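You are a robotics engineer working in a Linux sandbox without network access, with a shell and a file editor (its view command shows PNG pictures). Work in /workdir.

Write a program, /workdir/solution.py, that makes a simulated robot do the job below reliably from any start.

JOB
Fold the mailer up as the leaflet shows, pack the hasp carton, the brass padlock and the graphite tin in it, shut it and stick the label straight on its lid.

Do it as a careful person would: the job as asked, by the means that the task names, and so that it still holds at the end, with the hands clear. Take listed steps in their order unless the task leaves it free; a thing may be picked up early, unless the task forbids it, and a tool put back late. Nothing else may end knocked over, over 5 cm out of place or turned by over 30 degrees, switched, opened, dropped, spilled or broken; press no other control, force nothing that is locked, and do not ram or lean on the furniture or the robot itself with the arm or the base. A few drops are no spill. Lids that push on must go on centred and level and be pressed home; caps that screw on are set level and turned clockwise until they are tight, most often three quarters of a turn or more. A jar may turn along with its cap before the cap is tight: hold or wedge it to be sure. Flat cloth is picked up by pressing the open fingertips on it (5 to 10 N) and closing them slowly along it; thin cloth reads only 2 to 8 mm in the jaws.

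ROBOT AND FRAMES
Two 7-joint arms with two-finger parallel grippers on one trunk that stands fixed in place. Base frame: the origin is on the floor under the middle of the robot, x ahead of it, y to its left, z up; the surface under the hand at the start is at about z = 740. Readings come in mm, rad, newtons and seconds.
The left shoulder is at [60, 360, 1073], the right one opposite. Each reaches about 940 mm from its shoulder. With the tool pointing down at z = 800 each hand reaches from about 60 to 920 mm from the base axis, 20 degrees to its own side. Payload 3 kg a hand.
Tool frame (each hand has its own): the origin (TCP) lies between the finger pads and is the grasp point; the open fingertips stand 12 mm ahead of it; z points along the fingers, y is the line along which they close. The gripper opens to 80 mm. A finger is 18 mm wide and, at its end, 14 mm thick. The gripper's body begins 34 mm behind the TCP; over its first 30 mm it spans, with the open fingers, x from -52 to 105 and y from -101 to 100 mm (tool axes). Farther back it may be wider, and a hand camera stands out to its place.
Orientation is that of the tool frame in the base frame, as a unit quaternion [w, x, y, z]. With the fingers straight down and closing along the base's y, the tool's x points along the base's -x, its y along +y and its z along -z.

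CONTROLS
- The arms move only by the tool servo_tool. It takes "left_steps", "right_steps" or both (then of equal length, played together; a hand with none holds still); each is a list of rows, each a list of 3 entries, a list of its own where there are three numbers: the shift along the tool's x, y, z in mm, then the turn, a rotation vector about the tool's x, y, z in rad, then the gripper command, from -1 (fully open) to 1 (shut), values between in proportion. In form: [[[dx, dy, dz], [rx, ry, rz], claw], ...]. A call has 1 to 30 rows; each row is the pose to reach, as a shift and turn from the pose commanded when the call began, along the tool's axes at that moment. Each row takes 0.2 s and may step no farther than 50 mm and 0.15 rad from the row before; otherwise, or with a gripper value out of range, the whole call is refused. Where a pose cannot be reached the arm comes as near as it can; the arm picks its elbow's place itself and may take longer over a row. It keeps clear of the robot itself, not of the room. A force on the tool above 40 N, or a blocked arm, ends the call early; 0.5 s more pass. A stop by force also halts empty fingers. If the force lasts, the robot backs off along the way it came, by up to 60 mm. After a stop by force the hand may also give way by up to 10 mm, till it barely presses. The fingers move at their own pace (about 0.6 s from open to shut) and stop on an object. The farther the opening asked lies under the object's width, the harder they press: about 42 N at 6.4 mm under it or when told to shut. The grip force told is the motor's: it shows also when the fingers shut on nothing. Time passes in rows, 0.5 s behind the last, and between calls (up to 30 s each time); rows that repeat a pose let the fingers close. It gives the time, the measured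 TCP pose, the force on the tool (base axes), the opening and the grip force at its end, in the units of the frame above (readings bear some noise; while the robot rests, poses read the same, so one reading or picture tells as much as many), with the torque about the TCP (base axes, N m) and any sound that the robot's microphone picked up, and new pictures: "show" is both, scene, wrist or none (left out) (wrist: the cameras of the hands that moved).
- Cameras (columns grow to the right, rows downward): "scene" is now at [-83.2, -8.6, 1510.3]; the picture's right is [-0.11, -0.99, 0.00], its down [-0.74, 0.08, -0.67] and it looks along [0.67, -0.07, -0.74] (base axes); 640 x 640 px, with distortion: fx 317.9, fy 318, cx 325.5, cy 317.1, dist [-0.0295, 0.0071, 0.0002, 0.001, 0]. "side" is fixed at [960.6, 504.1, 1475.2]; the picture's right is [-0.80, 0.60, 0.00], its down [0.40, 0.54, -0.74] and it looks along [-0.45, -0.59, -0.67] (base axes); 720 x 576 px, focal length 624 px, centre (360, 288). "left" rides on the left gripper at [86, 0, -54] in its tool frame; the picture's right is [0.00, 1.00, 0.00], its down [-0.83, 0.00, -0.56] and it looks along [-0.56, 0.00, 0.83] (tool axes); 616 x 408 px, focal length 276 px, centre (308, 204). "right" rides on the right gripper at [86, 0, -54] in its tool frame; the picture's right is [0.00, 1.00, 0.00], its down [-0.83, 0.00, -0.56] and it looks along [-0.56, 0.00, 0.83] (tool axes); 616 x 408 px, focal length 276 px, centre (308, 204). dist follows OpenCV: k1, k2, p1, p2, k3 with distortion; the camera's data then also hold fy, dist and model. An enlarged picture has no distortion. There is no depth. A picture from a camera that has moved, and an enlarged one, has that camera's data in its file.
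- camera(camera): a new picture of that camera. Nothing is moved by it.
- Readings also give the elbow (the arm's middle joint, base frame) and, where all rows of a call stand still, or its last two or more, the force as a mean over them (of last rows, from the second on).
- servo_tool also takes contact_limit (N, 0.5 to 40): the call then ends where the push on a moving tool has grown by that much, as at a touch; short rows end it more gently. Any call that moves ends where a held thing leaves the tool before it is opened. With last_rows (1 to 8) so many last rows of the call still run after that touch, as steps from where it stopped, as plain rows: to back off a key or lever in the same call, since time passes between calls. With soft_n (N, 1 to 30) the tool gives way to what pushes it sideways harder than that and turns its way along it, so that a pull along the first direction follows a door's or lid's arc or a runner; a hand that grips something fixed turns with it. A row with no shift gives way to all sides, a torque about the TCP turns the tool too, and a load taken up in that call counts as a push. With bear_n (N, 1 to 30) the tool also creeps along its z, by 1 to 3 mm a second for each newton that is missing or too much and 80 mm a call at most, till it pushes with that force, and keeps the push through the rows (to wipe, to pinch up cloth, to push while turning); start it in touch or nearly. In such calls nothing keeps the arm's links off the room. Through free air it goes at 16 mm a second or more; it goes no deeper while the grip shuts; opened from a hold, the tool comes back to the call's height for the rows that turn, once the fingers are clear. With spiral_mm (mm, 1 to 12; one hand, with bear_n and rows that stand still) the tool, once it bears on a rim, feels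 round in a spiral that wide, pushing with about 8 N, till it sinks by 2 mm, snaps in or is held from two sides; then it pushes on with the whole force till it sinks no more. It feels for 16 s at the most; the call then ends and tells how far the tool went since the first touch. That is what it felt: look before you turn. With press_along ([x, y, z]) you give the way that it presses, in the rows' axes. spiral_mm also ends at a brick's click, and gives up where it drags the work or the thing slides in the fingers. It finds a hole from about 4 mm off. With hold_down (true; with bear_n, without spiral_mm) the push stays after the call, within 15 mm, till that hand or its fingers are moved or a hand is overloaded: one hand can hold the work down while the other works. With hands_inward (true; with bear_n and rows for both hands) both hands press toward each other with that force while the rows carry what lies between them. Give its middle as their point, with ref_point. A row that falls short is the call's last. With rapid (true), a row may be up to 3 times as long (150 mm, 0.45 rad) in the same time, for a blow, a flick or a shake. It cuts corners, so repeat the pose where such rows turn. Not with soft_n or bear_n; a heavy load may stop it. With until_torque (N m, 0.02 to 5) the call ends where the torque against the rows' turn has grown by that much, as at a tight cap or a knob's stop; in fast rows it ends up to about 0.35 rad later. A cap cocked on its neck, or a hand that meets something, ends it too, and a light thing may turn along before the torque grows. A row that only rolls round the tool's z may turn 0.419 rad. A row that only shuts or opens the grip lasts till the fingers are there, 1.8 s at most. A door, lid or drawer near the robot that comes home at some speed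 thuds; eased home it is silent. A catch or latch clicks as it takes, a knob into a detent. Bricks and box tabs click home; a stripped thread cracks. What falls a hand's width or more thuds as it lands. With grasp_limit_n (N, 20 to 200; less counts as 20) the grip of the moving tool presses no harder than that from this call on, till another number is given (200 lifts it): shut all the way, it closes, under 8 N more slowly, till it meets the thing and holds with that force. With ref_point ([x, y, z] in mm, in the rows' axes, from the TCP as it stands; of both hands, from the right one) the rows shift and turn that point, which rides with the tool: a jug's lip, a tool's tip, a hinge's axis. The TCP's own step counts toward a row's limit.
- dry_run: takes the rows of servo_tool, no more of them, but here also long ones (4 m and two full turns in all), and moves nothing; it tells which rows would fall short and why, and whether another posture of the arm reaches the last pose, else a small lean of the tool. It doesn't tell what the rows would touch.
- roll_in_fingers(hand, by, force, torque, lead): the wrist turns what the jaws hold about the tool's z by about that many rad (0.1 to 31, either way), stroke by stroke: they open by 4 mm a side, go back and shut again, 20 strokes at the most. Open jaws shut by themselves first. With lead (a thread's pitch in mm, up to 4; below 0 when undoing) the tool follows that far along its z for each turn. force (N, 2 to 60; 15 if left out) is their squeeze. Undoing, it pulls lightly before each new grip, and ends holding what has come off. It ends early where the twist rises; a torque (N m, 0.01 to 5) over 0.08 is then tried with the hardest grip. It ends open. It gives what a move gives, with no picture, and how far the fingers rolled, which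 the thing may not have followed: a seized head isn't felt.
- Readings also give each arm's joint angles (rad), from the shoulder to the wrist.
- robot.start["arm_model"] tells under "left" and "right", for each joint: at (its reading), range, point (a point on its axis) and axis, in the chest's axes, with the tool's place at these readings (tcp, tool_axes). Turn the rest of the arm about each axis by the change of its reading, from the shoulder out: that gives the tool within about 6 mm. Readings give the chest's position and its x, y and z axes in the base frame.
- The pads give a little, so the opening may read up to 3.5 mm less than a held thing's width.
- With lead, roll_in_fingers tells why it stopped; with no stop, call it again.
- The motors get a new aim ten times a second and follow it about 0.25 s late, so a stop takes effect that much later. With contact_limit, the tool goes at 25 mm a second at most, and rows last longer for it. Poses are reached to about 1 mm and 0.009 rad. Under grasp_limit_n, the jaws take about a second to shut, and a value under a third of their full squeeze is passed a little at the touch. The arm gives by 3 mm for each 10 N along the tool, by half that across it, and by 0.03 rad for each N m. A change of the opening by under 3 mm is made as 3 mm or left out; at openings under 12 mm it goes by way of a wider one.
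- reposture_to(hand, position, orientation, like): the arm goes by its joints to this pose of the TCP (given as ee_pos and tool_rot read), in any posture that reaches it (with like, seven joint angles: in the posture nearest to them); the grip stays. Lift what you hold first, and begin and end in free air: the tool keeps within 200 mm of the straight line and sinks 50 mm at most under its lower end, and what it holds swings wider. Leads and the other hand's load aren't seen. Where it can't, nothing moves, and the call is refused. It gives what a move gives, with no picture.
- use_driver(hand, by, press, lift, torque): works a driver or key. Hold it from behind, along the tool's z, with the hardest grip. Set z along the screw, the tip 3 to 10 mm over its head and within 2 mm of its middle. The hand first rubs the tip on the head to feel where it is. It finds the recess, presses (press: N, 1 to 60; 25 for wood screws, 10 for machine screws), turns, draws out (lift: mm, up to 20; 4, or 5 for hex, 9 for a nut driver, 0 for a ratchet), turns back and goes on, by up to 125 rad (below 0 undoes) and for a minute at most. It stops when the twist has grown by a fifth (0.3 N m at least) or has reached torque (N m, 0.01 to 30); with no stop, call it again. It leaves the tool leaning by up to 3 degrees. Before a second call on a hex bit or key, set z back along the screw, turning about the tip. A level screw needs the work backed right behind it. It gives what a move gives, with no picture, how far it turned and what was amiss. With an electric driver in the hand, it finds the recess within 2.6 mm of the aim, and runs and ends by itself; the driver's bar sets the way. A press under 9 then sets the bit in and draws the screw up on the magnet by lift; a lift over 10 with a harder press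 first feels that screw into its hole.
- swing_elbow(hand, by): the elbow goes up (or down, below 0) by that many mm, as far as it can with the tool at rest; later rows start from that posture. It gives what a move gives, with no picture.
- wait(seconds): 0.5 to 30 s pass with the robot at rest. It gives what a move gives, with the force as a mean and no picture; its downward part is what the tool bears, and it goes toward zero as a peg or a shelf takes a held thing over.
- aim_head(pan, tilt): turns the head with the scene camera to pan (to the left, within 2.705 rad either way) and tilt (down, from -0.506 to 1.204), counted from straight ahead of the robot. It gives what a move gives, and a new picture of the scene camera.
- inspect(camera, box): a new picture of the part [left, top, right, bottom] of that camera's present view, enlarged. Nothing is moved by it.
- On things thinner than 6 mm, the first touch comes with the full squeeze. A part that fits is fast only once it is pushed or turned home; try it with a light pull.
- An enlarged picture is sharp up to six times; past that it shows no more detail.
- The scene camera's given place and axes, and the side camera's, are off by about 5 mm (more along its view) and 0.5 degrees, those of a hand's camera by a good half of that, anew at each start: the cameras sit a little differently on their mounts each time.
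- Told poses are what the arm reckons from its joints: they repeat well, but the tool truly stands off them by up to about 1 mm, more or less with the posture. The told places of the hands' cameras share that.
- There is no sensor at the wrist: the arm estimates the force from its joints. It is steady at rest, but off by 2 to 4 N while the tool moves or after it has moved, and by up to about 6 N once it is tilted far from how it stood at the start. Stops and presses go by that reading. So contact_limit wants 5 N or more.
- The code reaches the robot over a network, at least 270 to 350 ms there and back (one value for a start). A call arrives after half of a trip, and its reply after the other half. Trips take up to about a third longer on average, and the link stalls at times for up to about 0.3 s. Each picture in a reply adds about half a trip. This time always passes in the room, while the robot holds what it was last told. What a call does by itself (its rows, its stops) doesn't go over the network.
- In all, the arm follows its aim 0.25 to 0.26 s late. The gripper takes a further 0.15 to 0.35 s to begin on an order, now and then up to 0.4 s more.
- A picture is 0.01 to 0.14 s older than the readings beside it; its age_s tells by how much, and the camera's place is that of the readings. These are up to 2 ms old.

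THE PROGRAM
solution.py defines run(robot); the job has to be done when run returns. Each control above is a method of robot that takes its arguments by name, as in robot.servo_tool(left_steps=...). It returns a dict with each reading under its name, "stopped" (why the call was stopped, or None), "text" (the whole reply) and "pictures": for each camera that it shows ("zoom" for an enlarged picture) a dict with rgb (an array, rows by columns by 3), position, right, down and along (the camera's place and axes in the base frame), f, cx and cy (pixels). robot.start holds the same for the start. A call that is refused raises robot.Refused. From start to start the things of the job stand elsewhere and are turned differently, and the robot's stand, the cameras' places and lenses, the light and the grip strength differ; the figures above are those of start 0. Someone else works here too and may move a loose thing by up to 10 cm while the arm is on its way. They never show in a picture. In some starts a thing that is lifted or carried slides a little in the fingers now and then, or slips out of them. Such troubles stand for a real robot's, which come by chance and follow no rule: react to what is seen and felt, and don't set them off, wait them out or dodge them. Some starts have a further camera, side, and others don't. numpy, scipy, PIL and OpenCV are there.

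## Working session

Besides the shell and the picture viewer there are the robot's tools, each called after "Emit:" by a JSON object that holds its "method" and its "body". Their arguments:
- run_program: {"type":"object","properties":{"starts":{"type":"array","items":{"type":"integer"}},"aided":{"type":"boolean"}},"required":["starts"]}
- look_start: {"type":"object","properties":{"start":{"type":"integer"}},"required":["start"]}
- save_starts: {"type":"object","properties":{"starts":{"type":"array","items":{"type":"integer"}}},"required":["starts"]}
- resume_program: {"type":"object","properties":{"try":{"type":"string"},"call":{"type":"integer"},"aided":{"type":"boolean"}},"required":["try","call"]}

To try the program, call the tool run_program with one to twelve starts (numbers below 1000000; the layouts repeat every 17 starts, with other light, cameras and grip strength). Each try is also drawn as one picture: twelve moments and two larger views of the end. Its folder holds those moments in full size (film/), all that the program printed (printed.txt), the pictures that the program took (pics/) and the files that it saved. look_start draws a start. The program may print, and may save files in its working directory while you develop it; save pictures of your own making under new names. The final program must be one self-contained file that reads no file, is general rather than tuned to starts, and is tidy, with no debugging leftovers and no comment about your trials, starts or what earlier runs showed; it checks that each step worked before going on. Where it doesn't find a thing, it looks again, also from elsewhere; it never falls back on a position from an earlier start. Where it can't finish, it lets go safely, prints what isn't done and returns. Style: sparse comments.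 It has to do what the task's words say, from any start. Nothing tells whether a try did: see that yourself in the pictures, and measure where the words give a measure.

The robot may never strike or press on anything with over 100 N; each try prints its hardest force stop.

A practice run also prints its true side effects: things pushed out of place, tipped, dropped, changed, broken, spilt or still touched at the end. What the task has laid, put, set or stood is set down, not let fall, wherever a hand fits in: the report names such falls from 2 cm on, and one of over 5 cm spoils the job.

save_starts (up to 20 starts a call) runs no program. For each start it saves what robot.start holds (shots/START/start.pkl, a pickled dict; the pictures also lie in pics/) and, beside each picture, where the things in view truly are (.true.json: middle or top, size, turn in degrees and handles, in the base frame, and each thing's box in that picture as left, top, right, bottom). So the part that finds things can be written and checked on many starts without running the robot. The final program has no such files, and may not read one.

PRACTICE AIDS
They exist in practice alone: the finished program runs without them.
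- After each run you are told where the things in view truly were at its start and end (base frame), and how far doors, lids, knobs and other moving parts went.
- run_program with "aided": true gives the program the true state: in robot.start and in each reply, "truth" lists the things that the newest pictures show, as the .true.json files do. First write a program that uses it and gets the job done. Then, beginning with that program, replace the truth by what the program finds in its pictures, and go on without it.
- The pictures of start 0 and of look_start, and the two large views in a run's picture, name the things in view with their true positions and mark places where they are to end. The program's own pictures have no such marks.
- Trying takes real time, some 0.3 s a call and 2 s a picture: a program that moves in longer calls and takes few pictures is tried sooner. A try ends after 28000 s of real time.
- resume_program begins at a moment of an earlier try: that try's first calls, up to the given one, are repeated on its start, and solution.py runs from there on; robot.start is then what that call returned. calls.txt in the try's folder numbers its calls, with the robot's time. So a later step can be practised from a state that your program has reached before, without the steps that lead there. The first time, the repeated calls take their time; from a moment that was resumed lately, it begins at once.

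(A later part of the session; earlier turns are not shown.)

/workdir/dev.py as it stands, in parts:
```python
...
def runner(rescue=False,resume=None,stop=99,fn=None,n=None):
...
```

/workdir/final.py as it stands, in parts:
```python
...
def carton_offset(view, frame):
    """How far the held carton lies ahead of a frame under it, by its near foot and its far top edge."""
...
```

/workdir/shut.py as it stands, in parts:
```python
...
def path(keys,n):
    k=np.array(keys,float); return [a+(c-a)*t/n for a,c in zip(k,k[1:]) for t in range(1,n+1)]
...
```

Emit:
{"method": "resume_program", "body": {"try": "079_start64", "call": 433, "aided": true}}

```text
start 64: the program ran to its end; ended at 821 s after 26 calls; force stops 1, the hardest at 40 N; side effects: none; picture: runs/083_start64/film.png
truly, at the start (base frame, mm): mailer middle [498.0, -19.0, 741.0], turned -78.0 degrees; hasp carton middle [589.0, 318.0, 757.0], turned -94.0 degrees; mailer inside top [502.0, -18.0, 743.0], turned -78.0 degrees; brass padlock middle [520.0, 328.0, 757.0], turned -13.0 degrees; graphite tin middle [660.0, 310.0, 757.0], turned -97.0 degrees; label middle [620.0, -217.0, 816.0], turned -124.0 degrees; mailer right wall top middle [531.0, -170.0, 741.0], turned to 0.0 degrees (shut 90.0, open 0.0); mailer right outer wall middle [524.0, -139.0, 741.0], turned to -0.0 degrees (shut 90.0, open 0.0); mailer right inner wall middle [538.0, -202.0, 741.0], turned to 0.0 degrees (shut 90.0, open 0.0); mailer right front ear middle [440.0, -149.0, 741.0], turned to -0.0 degrees (shut 90.0, open 0.0); mailer right back ear middle [604.0, -113.0, 741.0], turned to 0.0 degrees (shut 90.0, open 0.0); label feeder middle [668.0, -250.0, 777.0], turned -124.0 degrees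; mailer front wall middle [415.0, -37.0, 741.0], turned to 0.0 degrees (shut 90.0, open 0.0); mailer back wall middle [581.0, -1.0, 741.0], turned to -0.0 degrees (shut 90.0, open 0.0); mailer right lid wing middle [686.0, -84.0, 741.0], turned to 0.0 degrees (shut 90.0, open 0.0); order board middle [589.0, 318.0, 744.0], turned -97.0 degrees
truly, at the end (base frame, mm): mailer middle [501.0, -3.0, 741.0], turned -93.0 degrees; hasp carton middle [505.0, -50.0, 751.0], turned -4.0 degrees; mailer inside top [505.0, -3.0, 743.0], turned -93.0 degrees; brass padlock middle [495.0, 42.0, 751.0], turned 90.0 degrees; graphite tin middle [517.0, -6.0, 751.0], turned -97.0 degrees; label middle [620.0, -217.0, 816.0], turned -124.0 degrees; order board middle [589.0, 318.0, 744.0], turned -97.0 degrees; label feeder middle [668.0, -250.0, 777.0], turned -124.0 degrees; mailer left wall top middle [506.0, 87.0, 800.0], turned to 88.2 degrees (shut 90.0, open 0.0); mailer right wall top middle [497.0, -93.0, 800.0], turned to 88.1 degrees (shut 90.0, open 0.0); mailer left outer wall middle [506.0, 91.0, 771.0], turned to 89.5 degrees (shut 90.0, open 0.0); mailer right outer wall middle [497.0, -96.0, 771.0], turned to 89.5 degrees (shut 90.0, open 0.0); mailer left front ear middle [474.0, 89.0, 769.0], turned to 89.5 degrees (shut 90.0, open 0.0); mailer left lid wing middle [506.0, 79.0, 776.0], turned to 88.9 degrees (shut 90.0, open 0.0); mailer right lid wing middle [497.0, -85.0, 776.0], turned to 88.9 degrees (shut 90.0, open 0.0); mailer left inner wall middle [505.0, 83.0, 771.0], turned to 91.1 degrees (shut 90.0, open 0.0)
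truly, parts that move: mailer right wall top turns from 90 (shut) to 0 (open) degrees: 0 at the start, 0 to 99.2 on the way, 88.1 at the end; mailer right outer wall turns from 90 (shut) to 0 (open) degrees: -0 at the start, -0 to 90.5 on the way, 89.5 at the end; mailer right inner wall turns from 90 (shut) to 0 (open) degrees: 0 at the start, 0 to 113.4 on the way, 91.2 at the end; mailer right front ear turns from 90 (shut) to 0 (open) degrees: -0 at the start, -3.9 to 144.2 on the way, 89.5 at the end; mailer right back ear turns from 90 (shut) to 0 (open) degrees: 0 at the start, -1.1 to 143.1 on the way, 89.5 at the end; mailer front wall turns from 90 (shut) to 0 (open) degrees: 0 at the start, 0 to 136.6 on the way, 89.3 at the end; mailer back wall turns from 90 (shut) to 0 (open) degrees: -0 at the start, -1.5 to 138.8 on the way, 91.3 at the end; mailer right lid wing turns from 90 (shut) to 0 (open) degrees: 0 at the start, 0 to 155.4 on the way, 88.9 at the end
```

Emit:
{"method": "resume_program", "body": {"try": "079_start58", "call": 408, "aided": true}}

```text
start 58: the program ran to its end; ended at 812 s after 26 calls; force stops 0; side effects: none; picture: runs/084_start58/film.png
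truly, at the start (base frame, mm): mailer middle [540.0, -132.0, 741.0], turned -100.0 degrees; hasp carton middle [557.0, 204.0, 757.0], turned 64.0 degrees; mailer inside top [544.0, -133.0, 743.0], turned -100.0 degrees; brass padlock middle [618.0, 170.0, 757.0], turned 145.0 degrees; graphite tin middle [494.0, 238.0, 757.0], turned 61.0 degrees; label middle [600.0, -377.0, 816.0], turned -118.0 degrees; order board middle [557.0, 204.0, 744.0], turned 61.0 degrees; label feeder middle [651.0, -404.0, 777.0], turned -118.0 degrees; mailer right inner wall middle [508.0, -316.0, 741.0], turned to 0.0 degrees (shut 90.0, open 0.0); mailer right wall top middle [514.0, -285.0, 741.0], turned to 0.0 degrees (shut 90.0, open 0.0); mailer right outer wall middle [519.0, -253.0, 741.0], turned to -0.0 degrees (shut 90.0, open 0.0); mailer right back ear middle [603.0, -259.0, 741.0], turned to 0.0 degrees (shut 90.0, open 0.0); mailer right front ear middle [438.0, -231.0, 741.0], turned to -0.0 degrees (shut 90.0, open 0.0); mailer left inner wall middle [572.0, 52.0, 741.0], turned to 0.0 degrees (shut 90.0, open 0.0); mailer right lid wing middle [690.0, -263.0, 741.0], turned to 0.0 degrees (shut 90.0, open 0.0); mailer left wall top middle [566.0, 21.0, 741.0], turned to 0.0 degrees (shut 90.0, open 0.0)
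truly, at the end (base frame, mm): mailer middle [486.0, -110.0, 741.0], turned -90.0 degrees; hasp carton middle [486.0, -157.0, 751.0], turned -179.0 degrees; mailer inside top [490.0, -110.0, 743.0], turned -90.0 degrees; brass padlock middle [496.0, -63.0, 751.0], turned -89.0 degrees; graphite tin middle [515.0, -112.0, 751.0], turned 62.0 degrees; label middle [600.0, -377.0, 816.0], turned -118.0 degrees; order board middle [557.0, 204.0, 744.0], turned 61.0 degrees; label feeder middle [651.0, -404.0, 777.0], turned -118.0 degrees; mailer right wall top middle [486.0, -200.0, 800.0], turned to 90.0 degrees (shut 90.0, open 0.0); mailer left wall top middle [485.0, -20.0, 800.0], turned to 88.7 degrees (shut 90.0, open 0.0); mailer right outer wall middle [486.0, -204.0, 771.0], turned to 89.5 degrees (shut 90.0, open 0.0); mailer left outer wall middle [485.0, -16.0, 771.0], turned to 89.5 degrees (shut 90.0, open 0.0); mailer right lid wing middle [486.0, -192.0, 777.0], turned to 88.9 degrees (shut 90.0, open 0.0); mailer left lid wing middle [485.0, -28.0, 777.0], turned to 88.9 degrees (shut 90.0, open 0.0); mailer right inner wall middle [486.0, -196.0, 771.0], turned to 89.3 degrees (shut 90.0, open 0.0); mailer right front ear middle [454.0, -200.0, 769.0], turned to 89.5 degrees (shut 90.0, open 0.0)
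truly, parts that move: mailer right inner wall turns from 90 (shut) to 0 (open) degrees: 0 at the start, 0 to 99.9 on the way, 89.3 at the end; mailer right wall top turns from 90 (shut) to 0 (open) degrees: 0 at the start, 0 to 99.1 on the way, 90 at the end; mailer right outer wall turns from 90 (shut) to 0 (open) degrees: -0 at the start, -0 to 90.4 on the way, 89.5 at the end; mailer right back ear turns from 90 (shut) to 0 (open) degrees: 0 at the start, -1.1 to 148.5 on the way, 89.5 at the end; mailer right front ear turns from 90 (shut) to 0 (open) degrees: -0 at the start, -4.2 to 146.2 on the way, 89.5 at the end; mailer left inner wall turns from 90 (shut) to 0 (open) degrees: 0 at the start, 0 to 109.6 on the way, 90.6 at the end; mailer right lid wing turns from 90 (shut) to 0 (open) degrees: 0 at the start, 0 to 154.2 on the way, 88.9 at the end; mailer left wall top turns from 90 (shut) to 0 (open) degrees: 0 at the start, 0 to 99 on the way, 88.7 at the end
```

```bash
cd /workdir; for d in runs/083_start64 runs/084_start58; do grep -E 'shut:|^==|^the' $d/log.txt | cut -c1-150; done
```

```text
== 15 shut the lid call 433 t772 real 0
  .[436] t780 serv approach:976<shut:1379 F 1 1 w 39.7 49.7 | [502.0, -3.0, 741.0] -3 0 BW=90 L=-28 TF=52 LBE=90 LLW=87 LWT=88 RBE=90 RLW=89 RWT=88
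  .[440] t783 serv shut:1382 F 2 2 w 39.7 49.7 | [502.0, -3.0, 741.0] -3 0 BW=90 L=-28 TF=52 LBE=90 LLW=87 LWT=88 LIW=91 RBE=90 RLW=89 RWT=88
  .[441] t787 serv shut:1383 F 3 2 w 40.0 49.7 | [502.0, -3.0, 741.0] -3 0 FW=91 BW=91 L=44 TF=60 LLW=88 LWT=88 LIW=91 RLW=89 RWT=88 RIW=91
  .[442] t789 serv shut:1384 F 6 2 w 40.0 49.7 | [502.0, -3.0, 741.0] -3 0 FW=91 BW=91 L=48 TF=70 LFE=90 LLW=88 LWT=88 LIW=91 RLW=89 RWT=88
  .[443] t792 serv shut:1385 F 5 1 w 40.0 49.7 | [502.0, -3.0, 741.0] -3 0 FW=91 BW=91 L=48 TF=70 LBE=90 LLW=88 LIW=91 RBE=90 RLW=89 RIW=91
  .[444] t793 serv shut:1387 F 7 1 w 40.0 49.7 | [502.0, -3.0, 741.0] -3 0 FW=91 BW=91 L=51 TF=81 LBE=90 LLW=88 LIW=91 RBE=90 RLW=89 RIW=91
  .[445] t794 serv shut:1387 F 7 2 w 40.2 49.7 | [502.0, -3.0, 741.0] -3 0 FW=91 BW=91 L=52 TF=97 LBE=90 LLW=88 LWT=88 RBE=90 RLW=89 RWT=88
  .[446] t796 serv shut:1387 F 9 6 w 40.2 49.7 | [503.0, -3.0, 741.0] -3 0 FW=91 BW=91 L=55 TF=112 LBE=90 LLW=88 LWT=88 RBE=90 RLW=89 RWT=88
  .[447] t797 serv shut:1387 F 5 4 w 40.5 49.7 | [503.0, -3.0, 741.0] -3 0 FW=91 BW=91 L=61 TF=114 LBE=90 LLW=88 LWT=88 RBE=90 RLW=89 RWT=88
  .[448] t799 serv shut:1387 F 4 6 w 40.5 49.7 | [502.0, -3.0, 741.0] -3 0 FW=91 BW=91 L=68 TF=109 LBE=90 LLW=88 LWT=88 RBE=90 RLW=89 RWT=88
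  .[449] t800 serv shut:1388 F 6 2 w 39.7 49.7 | [501.0, -3.0, 741.0] -3 0 FW=90 BW=91 L=78 TF=100 LBE=90 LLW=89 LWT=88 RBE=90 RLW=89 RWT=88
  .[450] t803 serv shut:1389 F 5 2 w 39.7 49.7 | [501.0, -3.0, 741.0] -3 0 FW=90 L=78 TF=100 LFE=90 LLW=89 LWT=88 LIW=91 RFE=90 RLW=89 RWT=88
  .[451] t805 serv shut:1390 F 6 2 w 39.7 49.7 | [501.0, -3.0, 741.0] -3 0 FW=89 L=91 TF=88 LFE=90 LLW=89 LWT=88 LIW=91 RFE=90 RLW=89 RWT=88
  .[452] t811 wait wait:192<shut:1391 F 6 2 w 39.7 49.7 | [501.0, -3.0, 741.0] -3 0 FW=89 L=91 TF=88 LFE=90 LLW=89 LWT=88 LIW=91 RFE=90 RLW=89 RWT=88
  .[453] t813 serv shut:1392 F 2 1 w 39.7 49.7 | [501.0, -3.0, 741.0] -3 0 FW=89 L=91 TF=88 LFE=90 LLW=89 LWT=88 LIW=91 RFE=90 RLW=89 RWT=88
== DONE t820 real 77
== end [501.0, -3.0, 741.0] -3 0 LFE=90 LLW=89 LOW=90 LWT=88 LIW=91 RLW=89 ROW=90 RWT=88 label [ 130.  -207.5   76. ] -31 hasp  [  6.5 -46.7  11. ] 89
== 15 shut the lid call 408 t759 real 0
  .[411] t767 serv approach:976<shut:1379 F 3 1 w 39.8 49.8 | [486.0, -110.0, 741.0] 1 0 BW=90 L=-30 TF=53 LBE=90 LLW=88 LWT=89 RBE=90 RLW=89 RWT=90
  .[415] t770 serv shut:1382 F 1 2 w 39.8 49.8 | [486.0, -110.0, 741.0] 1 0 BW=90 L=-30 TF=53 LBE=90 LLW=88 LWT=89 RBE=90 RLW=89 RWT=90
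  .[416] t775 serv shut:1383 F 2 1 w 40.0 49.8 | [486.0, -110.0, 741.0] 1 0 FW=90 BW=91 L=42 TF=62 LLW=88 LWT=89 LIW=91 RLW=89 RWT=90 RIW=89
  .[417] t776 serv shut:1384 F 1 1 w 40.0 49.8 | [486.0, -110.0, 741.0] 1 0 FW=90 BW=91 L=46 TF=73 LLW=88 LWT=89 RFE=90 RLW=89 RWT=90 RIW=89
  .[418] t781 serv shut:1385 F 0 1 w 40.0 49.8 | [486.0, -110.0, 741.0] 1 0 FW=90 BW=91 L=46 TF=72 LBE=90 LLW=88 RBE=90 RLW=89 RWT=90 RIW=89
  .[419] t782 serv shut:1387 F 1 1 w 40.0 49.8 | [486.0, -110.0, 741.0] 1 0 FW=90 BW=91 L=49 TF=85 LBE=90 LLW=88 RBE=90 RLW=89 RWT=90 RIW=89
  .[420] t783 serv shut:1387 F 2 3 w 40.4 49.8 | [487.0, -110.0, 741.0] 0 0 FW=90 BW=91 L=50 TF=99 LBE=90 LLW=88 RBE=90 RLW=89 RWT=90 RIW=89
  .[421] t785 serv shut:1387 F 3 3 w 40.4 49.8 | [487.0, -110.0, 741.0] 0 0 FW=90 BW=91 L=52 TF=116 LBE=90 LLW=88 LWT=89 RBE=90 RLW=89 RWT=90
  .[422] t786 serv shut:1387 F 3 2 w 40.8 49.8 | [487.0, -110.0, 741.0] 0 0 FW=90 BW=91 L=58 TF=116 LBE=90 LLW=88 LWT=89 RBE=90 RLW=89 RWT=90
  .[423] t788 serv shut:1387 F 2 3 w 40.6 49.8 | [486.0, -110.0, 741.0] 0 0 FW=90 BW=91 L=66 TF=114 LBE=90 LLW=88 LWT=89 RBE=90 RLW=89 RWT=90
  .[424] t789 serv shut:1388 F 2 1 w 40.0 49.8 | [486.0, -110.0, 741.0] 0 0 FW=90 BW=91 L=76 TF=101 LBE=90 LLW=89 LWT=89 RBE=90 RLW=89 RWT=90
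  .[425] t792 serv shut:1389 F 1 2 w 39.8 49.8 | [486.0, -110.0, 741.0] 0 0 FW=90 BW=91 L=76 TF=101 LFE=90 LLW=89 LWT=89 RFE=90 RLW=89 RWT=90
  .[426] t794 serv shut:1390 F 2 2 w 39.8 49.8 | [486.0, -110.0, 741.0] 0 0 FW=89 BW=91 L=90 TF=90 LFE=90 LLW=89 LWT=89 RFE=90 RLW=89 RWT=90
  .[427] t800 wait wait:192<shut:1391 F 2 2 w 39.8 49.8 | [486.0, -110.0, 741.0] 0 0 FW=89 BW=91 L=90 TF=90 LFE=90 LLW=89 LWT=89 RFE=90 RLW=89 RWT=90
  .[428] t802 serv shut:1392 F 3 2 w 39.8 49.8 | [486.0, -110.0, 741.0] 0 0 FW=89 L=90 TF=90 LFE=90 LLW=89 LWT=89 LIW=91 RFE=90 RLW=89 RWT=90
== DONE t810 real 80
== end [486.0, -110.0, 741.0] 0 0 LLW=89 LOW=90 LWT=89 RFE=90 RLW=89 ROW=90 RWT=90 RIW=89 label [ 114. -267.   76.] -28 hasp  [  0. -47.  11.] -89 bra
```

```bash
cd /workdir; ./build; cp -r src src_085
cat > solution.py <<'E'
import sys; sys.path.insert(0,'/workdir')
import dev
run=dev.runner()
E
python3 -c "import sys; sys.path.insert(0,'/workdir'); import dev; print('ok')"; python3 -c "print([(n,n%17) for n in range(300,312)])"
```

```text
ok
[(300, 11), (301, 12), (302, 13), (303, 14), (304, 15), (305, 16), (306, 0), (307, 1), (308, 2), (309, 3), (310, 4), (311, 5)]
```

Emit:
{"method": "run_program", "body": {"starts": [300,301,302,303,304,305,306,307,308,309,310,311], "aided": true}}

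```text
start 300: the program ran to its end; ended at 926 s after 481 calls; force stops 0; side effects: none; picture: runs/085_start300/film.png
truly, at the start (base frame, mm): mailer middle [522.0, -133.0, 741.0], turned -113.0 degrees; hasp carton middle [590.0, 202.0, 757.0], turned -94.0 degrees; mailer inside top [526.0, -135.0, 743.0], turned -113.0 degrees; brass padlock middle [520.0, 212.0, 757.0], turned -13.0 degrees; graphite tin middle [661.0, 193.0, 757.0], turned -97.0 degrees; label middle [556.0, -448.0, 816.0], turned -108.0 degrees; order board middle [590.0, 202.0, 744.0], turned -97.0 degrees; mailer right back ear middle [556.0, -272.0, 741.0], turned to 0.0 degrees (shut 90.0, open 0.0); mailer right lid wing middle [640.0, -294.0, 741.0], turned to 0.0 degrees (shut 90.0, open 0.0); mailer right wall top middle [462.0, -276.0, 741.0], turned to 0.0 degrees (shut 90.0, open 0.0); mailer right outer wall middle [475.0, -246.0, 741.0], turned to -0.0 degrees (shut 90.0, open 0.0); mailer right inner wall middle [450.0, -305.0, 741.0], turned to 0.0 degrees (shut 90.0, open 0.0); label feeder middle [611.0, -467.0, 777.0], turned -108.0 degrees; mailer back wall middle [601.0, -166.0, 741.0], turned to -0.0 degrees (shut 90.0, open 0.0); mailer lid middle [679.0, -199.0, 741.0], turned to -0.0 degrees (shut 90.0, open 0.0); mailer left inner wall middle [595.0, 39.0, 741.0], turned to 0.0 degrees (shut 90.0, open 0.0)
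truly, at the end (base frame, mm): mailer middle [500.0, -114.0, 741.0], turned -90.0 degrees; hasp carton middle [499.0, -163.0, 751.0], turned -2.0 degrees; mailer inside top [504.0, -114.0, 743.0], turned -90.0 degrees; brass padlock middle [492.0, -67.0, 751.0], turned 90.0 degrees; graphite tin middle [503.0, -118.0, 751.0], turned -97.0 degrees; label middle [502.0, -135.0, 799.0], turned -89.0 degrees; label feeder middle [611.0, -467.0, 777.0], turned -109.0 degrees; order board middle [590.0, 202.0, 744.0], turned -97.0 degrees; mailer right wall top middle [500.0, -204.0, 800.0], turned to 89.4 degrees (shut 90.0, open 0.0); mailer left wall top middle [500.0, -24.0, 800.0], turned to 88.2 degrees (shut 90.0, open 0.0); mailer right outer wall middle [500.0, -208.0, 771.0], turned to 89.5 degrees (shut 90.0, open 0.0); mailer left outer wall middle [500.0, -21.0, 771.0], turned to 89.5 degrees (shut 90.0, open 0.0); mailer right lid wing middle [501.0, -197.0, 776.0], turned to 88.9 degrees (shut 90.0, open 0.0); mailer right inner wall middle [500.0, -201.0, 771.0], turned to 89.9 degrees (shut 90.0, open 0.0); mailer right front ear middle [468.0, -204.0, 769.0], turned to 89.5 degrees (shut 90.0, open 0.0); mailer right back ear middle [531.0, -204.0, 769.0], turned to 89.5 degrees (shut 90.0, open 0.0)
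truly, parts that move: mailer right back ear turns from 90 (shut) to 0 (open) degrees: 0 at the start, -1.3 to 143.3 on the way, 89.5 at the end; mailer right lid wing turns from 90 (shut) to 0 (open) degrees: 0 at the start, 0 to 152.8 on the way, 88.9 at the end; mailer right wall top turns from 90 (shut) to 0 (open) degrees: 0 at the start, 0 to 98.9 on the way, 89.4 at the end; mailer right outer wall turns from 90 (shut) to 0 (open) degrees: -0 at the start, -0 to 90.4 on the way, 89.5 at the end; mailer right inner wall turns from 90 (shut) to 0 (open) degrees: 0 at the start, 0 to 104.6 on the way, 89.9 at the end; mailer back wall turns from 90 (shut) to 0 (open) degrees: -0 at the start, -0.2 to 135.3 on the way, 90.9 at the end; mailer lid turns from 90 (shut) to 0 (open) degrees: -0 at the start, -56.2 to 91.5 on the way, 91.5 at the end; mailer left inner wall turns from 90 (shut) to 0 (open) degrees: 0 at the start, 0 to 109.1 on the way, 91.1 at the end

start 301: the program ran to its end; ended at 892 s after 473 calls; force stops 0; side effects: none; picture: runs/085_start301/film.png
truly, at the start (base frame, mm): mailer middle [456.0, -176.0, 741.0], turned -119.0 degrees; hasp carton middle [454.0, 197.0, 757.0], turned 96.0 degrees; mailer inside top [459.0, -178.0, 743.0], turned -119.0 degrees; brass padlock middle [524.0, 199.0, 757.0], turned 177.0 degrees; graphite tin middle [382.0, 194.0, 757.0], turned 93.0 degrees; label middle [461.0, -478.0, 816.0], turned -102.0 degrees; mailer right lid wing middle [553.0, -350.0, 741.0], turned to 0.0 degrees (shut 90.0, open 0.0); label feeder middle [518.0, -489.0, 777.0], turned -102.0 degrees; mailer lid middle [603.0, -260.0, 741.0], turned to -0.0 degrees (shut 90.0, open 0.0); mailer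 tuck flap middle [673.0, -299.0, 741.0], turned to -0.0 degrees (shut 90.0, open 0.0); mailer right back ear middle [473.0, -318.0, 741.0], turned to 0.0 degrees (shut 90.0, open 0.0); mailer back wall middle [530.0, -218.0, 741.0], turned to -0.0 degrees (shut 90.0, open 0.0); mailer left lid wing middle [655.0, -170.0, 741.0], turned to 0.0 degrees (shut 90.0, open 0.0); mailer right outer wall middle [396.0, -283.0, 741.0], turned to -0.0 degrees (shut 90.0, open 0.0); order board middle [454.0, 197.0, 744.0], turned 93.0 degrees; mailer right wall top middle [380.0, -311.0, 741.0], turned to 0.0 degrees (shut 90.0, open 0.0)
truly, at the end (base frame, mm): mailer middle [466.0, -120.0, 741.0], turned -90.0 degrees; hasp carton middle [463.0, -168.0, 751.0], turned 180.0 degrees; mailer inside top [470.0, -120.0, 743.0], turned -90.0 degrees; brass padlock middle [470.0, -72.0, 751.0], turned -91.0 degrees; graphite tin middle [468.0, -124.0, 751.0], turned 93.0 degrees; label middle [467.0, -140.0, 799.0], turned -89.0 degrees; label feeder middle [518.0, -489.0, 777.0], turned -102.0 degrees; order board middle [454.0, 197.0, 744.0], turned 93.0 degrees; mailer right wall top middle [466.0, -211.0, 800.0], turned to 89.0 degrees (shut 90.0, open 0.0); mailer left wall top middle [466.0, -30.0, 800.0], turned to 89.1 degrees (shut 90.0, open 0.0); mailer right outer wall middle [466.0, -214.0, 771.0], turned to 89.5 degrees (shut 90.0, open 0.0); mailer right lid wing middle [466.0, -203.0, 776.0], turned to 88.9 degrees (shut 90.0, open 0.0); mailer left outer wall middle [466.0, -27.0, 771.0], turned to 89.5 degrees (shut 90.0, open 0.0); mailer right inner wall middle [466.0, -207.0, 771.0], turned to 90.3 degrees (shut 90.0, open 0.0); mailer right front ear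 middle [434.0, -210.0, 769.0], turned to 89.5 degrees (shut 90.0, open 0.0); mailer right back ear middle [497.0, -211.0, 769.0], turned to 89.5 degrees (shut 90.0, open 0.0)
truly, parts that move: mailer right lid wing turns from 90 (shut) to 0 (open) degrees: 0 at the start, 0 to 153.7 on the way, 88.9 at the end; mailer lid turns from 90 (shut) to 0 (open) degrees: -0 at the start, -55.1 to 91.5 on the way, 91.5 at the end; mailer tuck flap turns from 90 (shut) to 0 (open) degrees: -0 at the start, -0 to 115.7 on the way, 88 at the end; mailer right back ear turns from 90 (shut) to 0 (open) degrees: 0 at the start, -1.1 to 145 on the way, 89.5 at the end; mailer back wall turns from 90 (shut) to 0 (open) degrees: -0 at the start, -0.2 to 137.8 on the way, 90.9 at the end; mailer left lid wing turns from 90 (shut) to 0 (open) degrees: 0 at the start, 0 to 154.4 on the way, 88.9 at the end; mailer right outer wall turns from 90 (shut) to 0 (open) degrees: -0 at the start, -0 to 90.4 on the way, 89.5 at the end; mailer right wall top turns from 90 (shut) to 0 (open) degrees: 0 at the start, 0 to 99.2 on the way, 89 at the end

start 302: the program ran to its end; ended at 903 s after 477 calls; force stops 0; side effects: none; picture: runs/085_start302/film.png
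truly, at the start (base frame, mm): mailer middle [498.0, -19.0, 741.0], turned -78.0 degrees; hasp carton middle [589.0, 318.0, 757.0], turned -94.0 degrees; mailer inside top [502.0, -18.0, 743.0], turned -78.0 degrees; brass padlock middle [520.0, 328.0, 757.0], turned -13.0 degrees; graphite tin middle [660.0, 310.0, 757.0], turned -97.0 degrees; label middle [620.0, -217.0, 816.0], turned -124.0 degrees; label feeder middle [668.0, -250.0, 777.0], turned -124.0 degrees; mailer right inner wall middle [538.0, -202.0, 741.0], turned to 0.0 degrees (shut 90.0, open 0.0); mailer right wall top middle [531.0, -170.0, 741.0], turned to 0.0 degrees (shut 90.0, open 0.0); mailer right back ear middle [604.0, -113.0, 741.0], turned to 0.0 degrees (shut 90.0, open 0.0); mailer right outer wall middle [524.0, -139.0, 741.0], turned to -0.0 degrees (shut 90.0, open 0.0); order board middle [589.0, 318.0, 744.0], turned -97.0 degrees; mailer right lid wing middle [686.0, -84.0, 741.0], turned to 0.0 degrees (shut 90.0, open 0.0); mailer right front ear middle [440.0, -149.0, 741.0], turned to -0.0 degrees (shut 90.0, open 0.0); mailer left inner wall middle [458.0, 163.0, 741.0], turned to 0.0 degrees (shut 90.0, open 0.0); mailer back wall middle [581.0, -1.0, 741.0], turned to -0.0 degrees (shut 90.0, open 0.0)
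truly, at the end (base frame, mm): mailer middle [512.0, -4.0, 741.0], turned -90.0 degrees; hasp carton middle [512.0, -51.0, 751.0], turned 1.0 degrees; mailer inside top [516.0, -4.0, 743.0], turned -90.0 degrees; brass padlock middle [501.0, 42.0, 751.0], turned 90.0 degrees; graphite tin middle [514.0, -6.0, 751.0], turned -97.0 degrees; label middle [513.0, -26.0, 799.0], turned -89.0 degrees; order board middle [589.0, 318.0, 744.0], turned -97.0 degrees; label feeder middle [668.0, -249.0, 777.0], turned -124.0 degrees; mailer right wall top middle [511.0, -94.0, 800.0], turned to 89.9 degrees (shut 90.0, open 0.0); mailer left wall top middle [512.0, 87.0, 800.0], turned to 89.7 degrees (shut 90.0, open 0.0); mailer right outer wall middle [511.0, -97.0, 771.0], turned to 89.5 degrees (shut 90.0, open 0.0); mailer left outer wall middle [512.0, 90.0, 771.0], turned to 89.5 degrees (shut 90.0, open 0.0); mailer right lid wing middle [512.0, -86.0, 776.0], turned to 88.9 degrees (shut 90.0, open 0.0); mailer right inner wall middle [512.0, -90.0, 771.0], turned to 89.4 degrees (shut 90.0, open 0.0); mailer right front ear middle [480.0, -94.0, 769.0], turned to 89.5 degrees (shut 90.0, open 0.0); mailer right back ear middle [543.0, -94.0, 769.0], turned to 89.5 degrees (shut 90.0, open 0.0)
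truly, parts that move: mailer right inner wall turns from 90 (shut) to 0 (open) degrees: 0 at the start, 0 to 104.4 on the way, 89.4 at the end; mailer right wall top turns from 90 (shut) to 0 (open) degrees: 0 at the start, 0 to 98.6 on the way, 89.9 at the end; mailer right back ear turns from 90 (shut) to 0 (open) degrees: 0 at the start, -1.2 to 146.5 on the way, 89.5 at the end; mailer right outer wall turns from 90 (shut) to 0 (open) degrees: -0 at the start, -0 to 90.4 on the way, 89.5 at the end; mailer right lid wing turns from 90 (shut) to 0 (open) degrees: 0 at the start, 0 to 150.9 on the way, 88.9 at the end; mailer right front ear turns from 90 (shut) to 0 (open) degrees: -0 at the start, -3.8 to 146.1 on the way, 89.5 at the end; mailer left inner wall turns from 90 (shut) to 0 (open) degrees: 0 at the start, 0 to 100.1 on the way, 89.5 at the end; mailer back wall turns from 90 (shut) to 0 (open) degrees: -0 at the start, -0.6 to 136.7 on the way, 90.9 at the end

start 303: the program ran to its end; ended at 904 s after 474 calls; force stops 0; side effects: none; picture: runs/085_start303/film.png
truly, at the start (base frame, mm): mailer middle [462.0, -208.0, 741.0], turned -77.0 degrees; hasp carton middle [538.0, 136.0, 757.0], turned -91.0 degrees; mailer inside top [466.0, -207.0, 743.0], turned -77.0 degrees; brass padlock middle [469.0, 142.0, 757.0], turned -10.0 degrees; graphite tin middle [610.0, 132.0, 757.0], turned -94.0 degrees; label middle [556.0, -499.0, 816.0], turned -78.0 degrees; mailer right outer wall middle [490.0, -327.0, 741.0], turned to -0.0 degrees (shut 90.0, open 0.0); mailer right wall top middle [497.0, -359.0, 741.0], turned to 0.0 degrees (shut 90.0, open 0.0); mailer right back ear middle [570.0, -301.0, 741.0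], turned to 0.0 degrees (shut 90.0, open 0.0); mailer right inner wall middle [505.0, -390.0, 741.0], turned to 0.0 degrees (shut 90.0, open 0.0); mailer right front ear middle [406.0, -339.0, 741.0], turned to -0.0 degrees (shut 90.0, open 0.0); mailer back wall middle [545.0, -188.0, 741.0], turned to -0.0 degrees (shut 90.0, open 0.0); order board middle [538.0, 136.0, 744.0], turned -94.0 degrees; mailer front wall middle [379.0, -227.0, 741.0], turned to 0.0 degrees (shut 90.0, open 0.0); mailer right lid wing middle [651.0, -270.0, 741.0], turned to 0.0 degrees (shut 90.0, open 0.0); label feeder middle [613.0, -487.0, 777.0], turned -78.0 degrees
truly, at the end (base frame, mm): mailer middle [471.0, -174.0, 741.0], turned -90.0 degrees; hasp carton middle [470.0, -222.0, 751.0], turned 1.0 degrees; mailer inside top [475.0, -174.0, 743.0], turned -90.0 degrees; brass padlock middle [460.0, -127.0, 751.0], turned 90.0 degrees; graphite tin middle [473.0, -177.0, 751.0], turned -94.0 degrees; label middle [472.0, -195.0, 799.0], turned -89.0 degrees; label feeder middle [613.0, -487.0, 777.0], turned -78.0 degrees; order board middle [538.0, 136.0, 744.0], turned -94.0 degrees; mailer right wall top middle [471.0, -264.0, 800.0], turned to 90.2 degrees (shut 90.0, open 0.0); mailer left wall top middle [470.0, -84.0, 800.0], turned to 89.1 degrees (shut 90.0, open 0.0); mailer right outer wall middle [471.0, -268.0, 771.0], turned to 89.5 degrees (shut 90.0, open 0.0); mailer left outer wall middle [470.0, -81.0, 771.0], turned to 89.5 degrees (shut 90.0, open 0.0); mailer right lid wing middle [472.0, -257.0, 776.0], turned to 88.9 degrees (shut 90.0, open 0.0); mailer right inner wall middle [471.0, -261.0, 771.0], turned to 89.1 degrees (shut 90.0, open 0.0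); mailer right front ear middle [439.0, -264.0, 769.0], turned to 89.5 degrees (shut 90.0, open 0.0); mailer right back ear middle [502.0, -264.0, 769.0], turned to 89.5 degrees (shut 90.0, open 0.0)
truly, parts that move: mailer right outer wall turns from 90 (shut) to 0 (open) degrees: -0 at the start, -0 to 90.4 on the way, 89.5 at the end; mailer right wall top turns from 90 (shut) to 0 (open) degrees: 0 at the start, 0 to 98.3 on the way, 90.2 at the end; mailer right back ear turns from 90 (shut) to 0 (open) degrees: 0 at the start, -1.1 to 146.1 on the way, 89.5 at the end; mailer right inner wall turns from 90 (shut) to 0 (open) degrees: 0 at the start, 0 to 102.2 on the way, 89.1 at the end; mailer right front ear turns from 90 (shut) to 0 (open) degrees: -0 at the start, -3.2 to 145.2 on the way, 89.5 at the end; mailer back wall turns from 90 (shut) to 0 (open) degrees: -0 at the start, -0.2 to 137.1 on the way, 90.9 at the end; mailer front wall turns from 90 (shut) to 0 (open) degrees: 0 at the start, 0 to 136.2 on the way, 89.4 at the end; mailer right lid wing turns from 90 (shut) to 0 (open) degrees: 0 at the start, 0 to 150.9 on the way, 88.9 at the end

start 304: the program ran to its end; ended at 903 s after 473 calls; force stops 0; side effects: none; picture: runs/085_start304/film.png
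truly, at the start (base frame, mm): mailer middle [500.0, -25.0, 741.0], turned -100.0 degrees; hasp carton middle [569.0, 250.0, 757.0], turned 79.0 degrees; mailer inside top [504.0, -26.0, 743.0], turned -100.0 degrees; brass padlock middle [637.0, 233.0, 757.0], turned 160.0 degrees; graphite tin middle [499.0, 267.0, 757.0], turned 76.0 degrees; label middle [470.0, -381.0, 816.0], turned -125.0 degrees; order board middle [569.0, 250.0, 744.0], turned 76.0 degrees; mailer right lid wing middle [649.0, -157.0, 741.0], turned to 0.0 degrees (shut 90.0, open 0.0); mailer right back ear middle [562.0, -153.0, 741.0], turned to 0.0 degrees (shut 90.0, open 0.0); mailer left inner wall middle [534.0, 159.0, 741.0], turned to 0.0 degrees (shut 90.0, open 0.0); mailer left wall top middle [528.0, 127.0, 741.0], turned to 0.0 degrees (shut 90.0, open 0.0); mailer right inner wall middle [466.0, -208.0, 741.0], turned to 0.0 degrees (shut 90.0, open 0.0); mailer right wall top middle [472.0, -177.0, 741.0], turned to 0.0 degrees (shut 90.0, open 0.0); mailer right outer wall middle [478.0, -145.0, 741.0], turned to -0.0 degrees (shut 90.0, open 0.0); label feeder middle [518.0, -414.0, 777.0], turned -125.0 degrees; mailer lid middle [667.0, -56.0, 741.0], turned to -0.0 degrees (shut 90.0, open 0.0)
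truly, at the end (base frame, mm): mailer middle [500.0, -75.0, 741.0], turned -90.0 degrees; hasp carton middle [499.0, -122.0, 751.0], turned -180.0 degrees; mailer inside top [504.0, -75.0, 743.0], turned -90.0 degrees; brass padlock middle [505.0, -29.0, 751.0], turned -91.0 degrees; graphite tin middle [504.0, -78.0, 751.0], turned 77.0 degrees; label middle [502.0, -94.0, 799.0], turned -89.0 degrees; label feeder middle [518.0, -414.0, 777.0], turned -125.0 degrees; order board middle [569.0, 250.0, 744.0], turned 76.0 degrees; mailer right wall top middle [500.0, -165.0, 800.0], turned to 88.4 degrees (shut 90.0, open 0.0); mailer left wall top middle [501.0, 16.0, 800.0], turned to 87.8 degrees (shut 90.0, open 0.0); mailer right outer wall middle [500.0, -168.0, 771.0], turned to 89.5 degrees (shut 90.0, open 0.0); mailer left outer wall middle [501.0, 19.0, 771.0], turned to 89.5 degrees (shut 90.0, open 0.0); mailer right lid wing middle [500.0, -157.0, 776.0], turned to 88.9 degrees (shut 90.0, open 0.0); mailer left lid wing middle [502.0, 8.0, 776.0], turned to 88.9 degrees (shut 90.0, open 0.0); mailer right inner wall middle [500.0, -161.0, 771.0], turned to 90.9 degrees (shut 90.0, open 0.0); mailer right front ear middle [468.0, -165.0, 769.0], turned to 89.5 degrees (shut 90.0, open 0.0)
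truly, parts that move: mailer right lid wing turns from 90 (shut) to 0 (open) degrees: 0 at the start, 0 to 152.3 on the way, 88.9 at the end; mailer right back ear turns from 90 (shut) to 0 (open) degrees: 0 at the start, -1.1 to 145.5 on the way, 89.5 at the end; mailer left inner wall turns from 90 (shut) to 0 (open) degrees: 0 at the start, 0 to 113.4 on the way, 91.4 at the end; mailer left wall top turns from 90 (shut) to 0 (open) degrees: 0 at the start, 0 to 99.4 on the way, 87.8 at the end; mailer right inner wall turns from 90 (shut) to 0 (open) degrees: 0 at the start, 0 to 108.4 on the way, 90.9 at the end; mailer right wall top turns from 90 (shut) to 0 (open) degrees: 0 at the start, 0 to 98.9 on the way, 88.4 at the end; mailer right outer wall turns from 90 (shut) to 0 (open) degrees: -0 at the start, -0 to 90.5 on the way, 89.5 at the end; mailer lid turns from 90 (shut) to 0 (open) degrees: -0 at the start, -55.4 to 91.5 on the way, 91.5 at the end

start 305: the program ran to its end; ended at 954 s after 484 calls; force stops 0; side effects: none; picture: runs/085_start305/film.png
truly, at the start (base frame, mm): mailer middle [541.0, -78.0, 741.0], turned -81.0 degrees; hasp carton middle [680.0, 253.0, 757.0], turned -69.0 degrees; mailer inside top [545.0, -78.0, 743.0], turned -81.0 degrees; brass padlock middle [613.0, 232.0, 757.0], turned 12.0 degrees; graphite tin middle [749.0, 275.0, 757.0], turned -72.0 degrees; label middle [675.0, -374.0, 816.0], turned -122.0 degrees; mailer right front ear middle [475.0, -204.0, 741.0], turned to -0.0 degrees (shut 90.0, open 0.0); mailer right outer wall middle [559.0, -199.0, 741.0], turned to -0.0 degrees (shut 90.0, open 0.0); mailer right wall top middle [564.0, -231.0, 741.0], turned to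 0.0 degrees (shut 90.0, open 0.0); mailer right inner wall middle [569.0, -263.0, 741.0], turned to 0.0 degrees (shut 90.0, open 0.0); order board middle [680.0, 253.0, 744.0], turned -72.0 degrees; mailer front wall middle [456.0, -91.0, 741.0], turned to 0.0 degrees (shut 90.0, open 0.0); mailer right back ear middle [641.0, -179.0, 741.0], turned to 0.0 degrees (shut 90.0, open 0.0); mailer left inner wall middle [513.0, 106.0, 741.0], turned to 0.0 degrees (shut 90.0, open 0.0); mailer back wall middle [625.0, -65.0, 741.0], turned to -0.0 degrees (shut 90.0, open 0.0); mailer left wall top middle [518.0, 75.0, 741.0], turned to 0.0 degrees (shut 90.0, open 0.0)
truly, at the end (base frame, mm): mailer middle [532.0, -85.0, 741.0], turned -90.0 degrees; hasp carton middle [531.0, -135.0, 751.0], turned 0.0 degrees; mailer inside top [536.0, -85.0, 743.0], turned -90.0 degrees; brass padlock middle [523.0, -38.0, 751.0], turned 90.0 degrees; graphite tin middle [537.0, -88.0, 751.0], turned -72.0 degrees; label middle [534.0, -103.0, 799.0], turned -90.0 degrees; mailer right wall top middle [532.0, -176.0, 800.0], turned to 89.1 degrees (shut 90.0, open 0.0); mailer left wall top middle [532.0, 5.0, 800.0], turned to 88.1 degrees (shut 90.0, open 0.0); label feeder middle [725.0, -404.0, 777.0], turned -122.0 degrees; order board middle [680.0, 253.0, 744.0], turned -72.0 degrees; mailer right outer wall middle [532.0, -179.0, 771.0], turned to 89.5 degrees (shut 90.0, open 0.0); mailer left outer wall middle [532.0, 8.0, 771.0], turned to 89.5 degrees (shut 90.0, open 0.0); mailer right lid wing middle [532.0, -168.0, 776.0], turned to 88.9 degrees (shut 90.0, open 0.0); mailer right front ear middle [500.0, -175.0, 769.0], turned to 89.5 degrees (shut 90.0, open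 0.0); mailer right inner wall middle [532.0, -172.0, 771.0], turned to 90.2 degrees (shut 90.0, open 0.0); mailer left front ear middle [500.0, 5.0, 769.0], turned to 89.5 degrees (shut 90.0, open 0.0)
truly, parts that move: mailer right front ear turns from 90 (shut) to 0 (open) degrees: -0 at the start, -4.3 to 145.7 on the way, 89.5 at the end; mailer right outer wall turns from 90 (shut) to 0 (open) degrees: -0 at the start, -0 to 90.4 on the way, 89.5 at the end; mailer right wall top turns from 90 (shut) to 0 (open) degrees: 0 at the start, 0 to 98.9 on the way, 89.1 at the end; mailer right inner wall turns from 90 (shut) to 0 (open) degrees: 0 at the start, 0 to 109.7 on the way, 90.2 at the end; mailer front wall turns from 90 (shut) to 0 (open) degrees: 0 at the start, 0 to 136.8 on the way, 89.4 at the end; mailer right back ear turns from 90 (shut) to 0 (open) degrees: 0 at the start, -1.1 to 145.8 on the way, 89.5 at the end; mailer left inner wall turns from 90 (shut) to 0 (open) degrees: 0 at the start, 0 to 112.9 on the way, 91.2 at the end; mailer back wall turns from 90 (shut) to 0 (open) degrees: -0 at the start, -0.2 to 137.6 on the way, 90.9 at the end

start 306: the program ran to its end; ended at 897 s after 473 calls; force stops 0; side effects: none; picture: runs/085_start306/film.png
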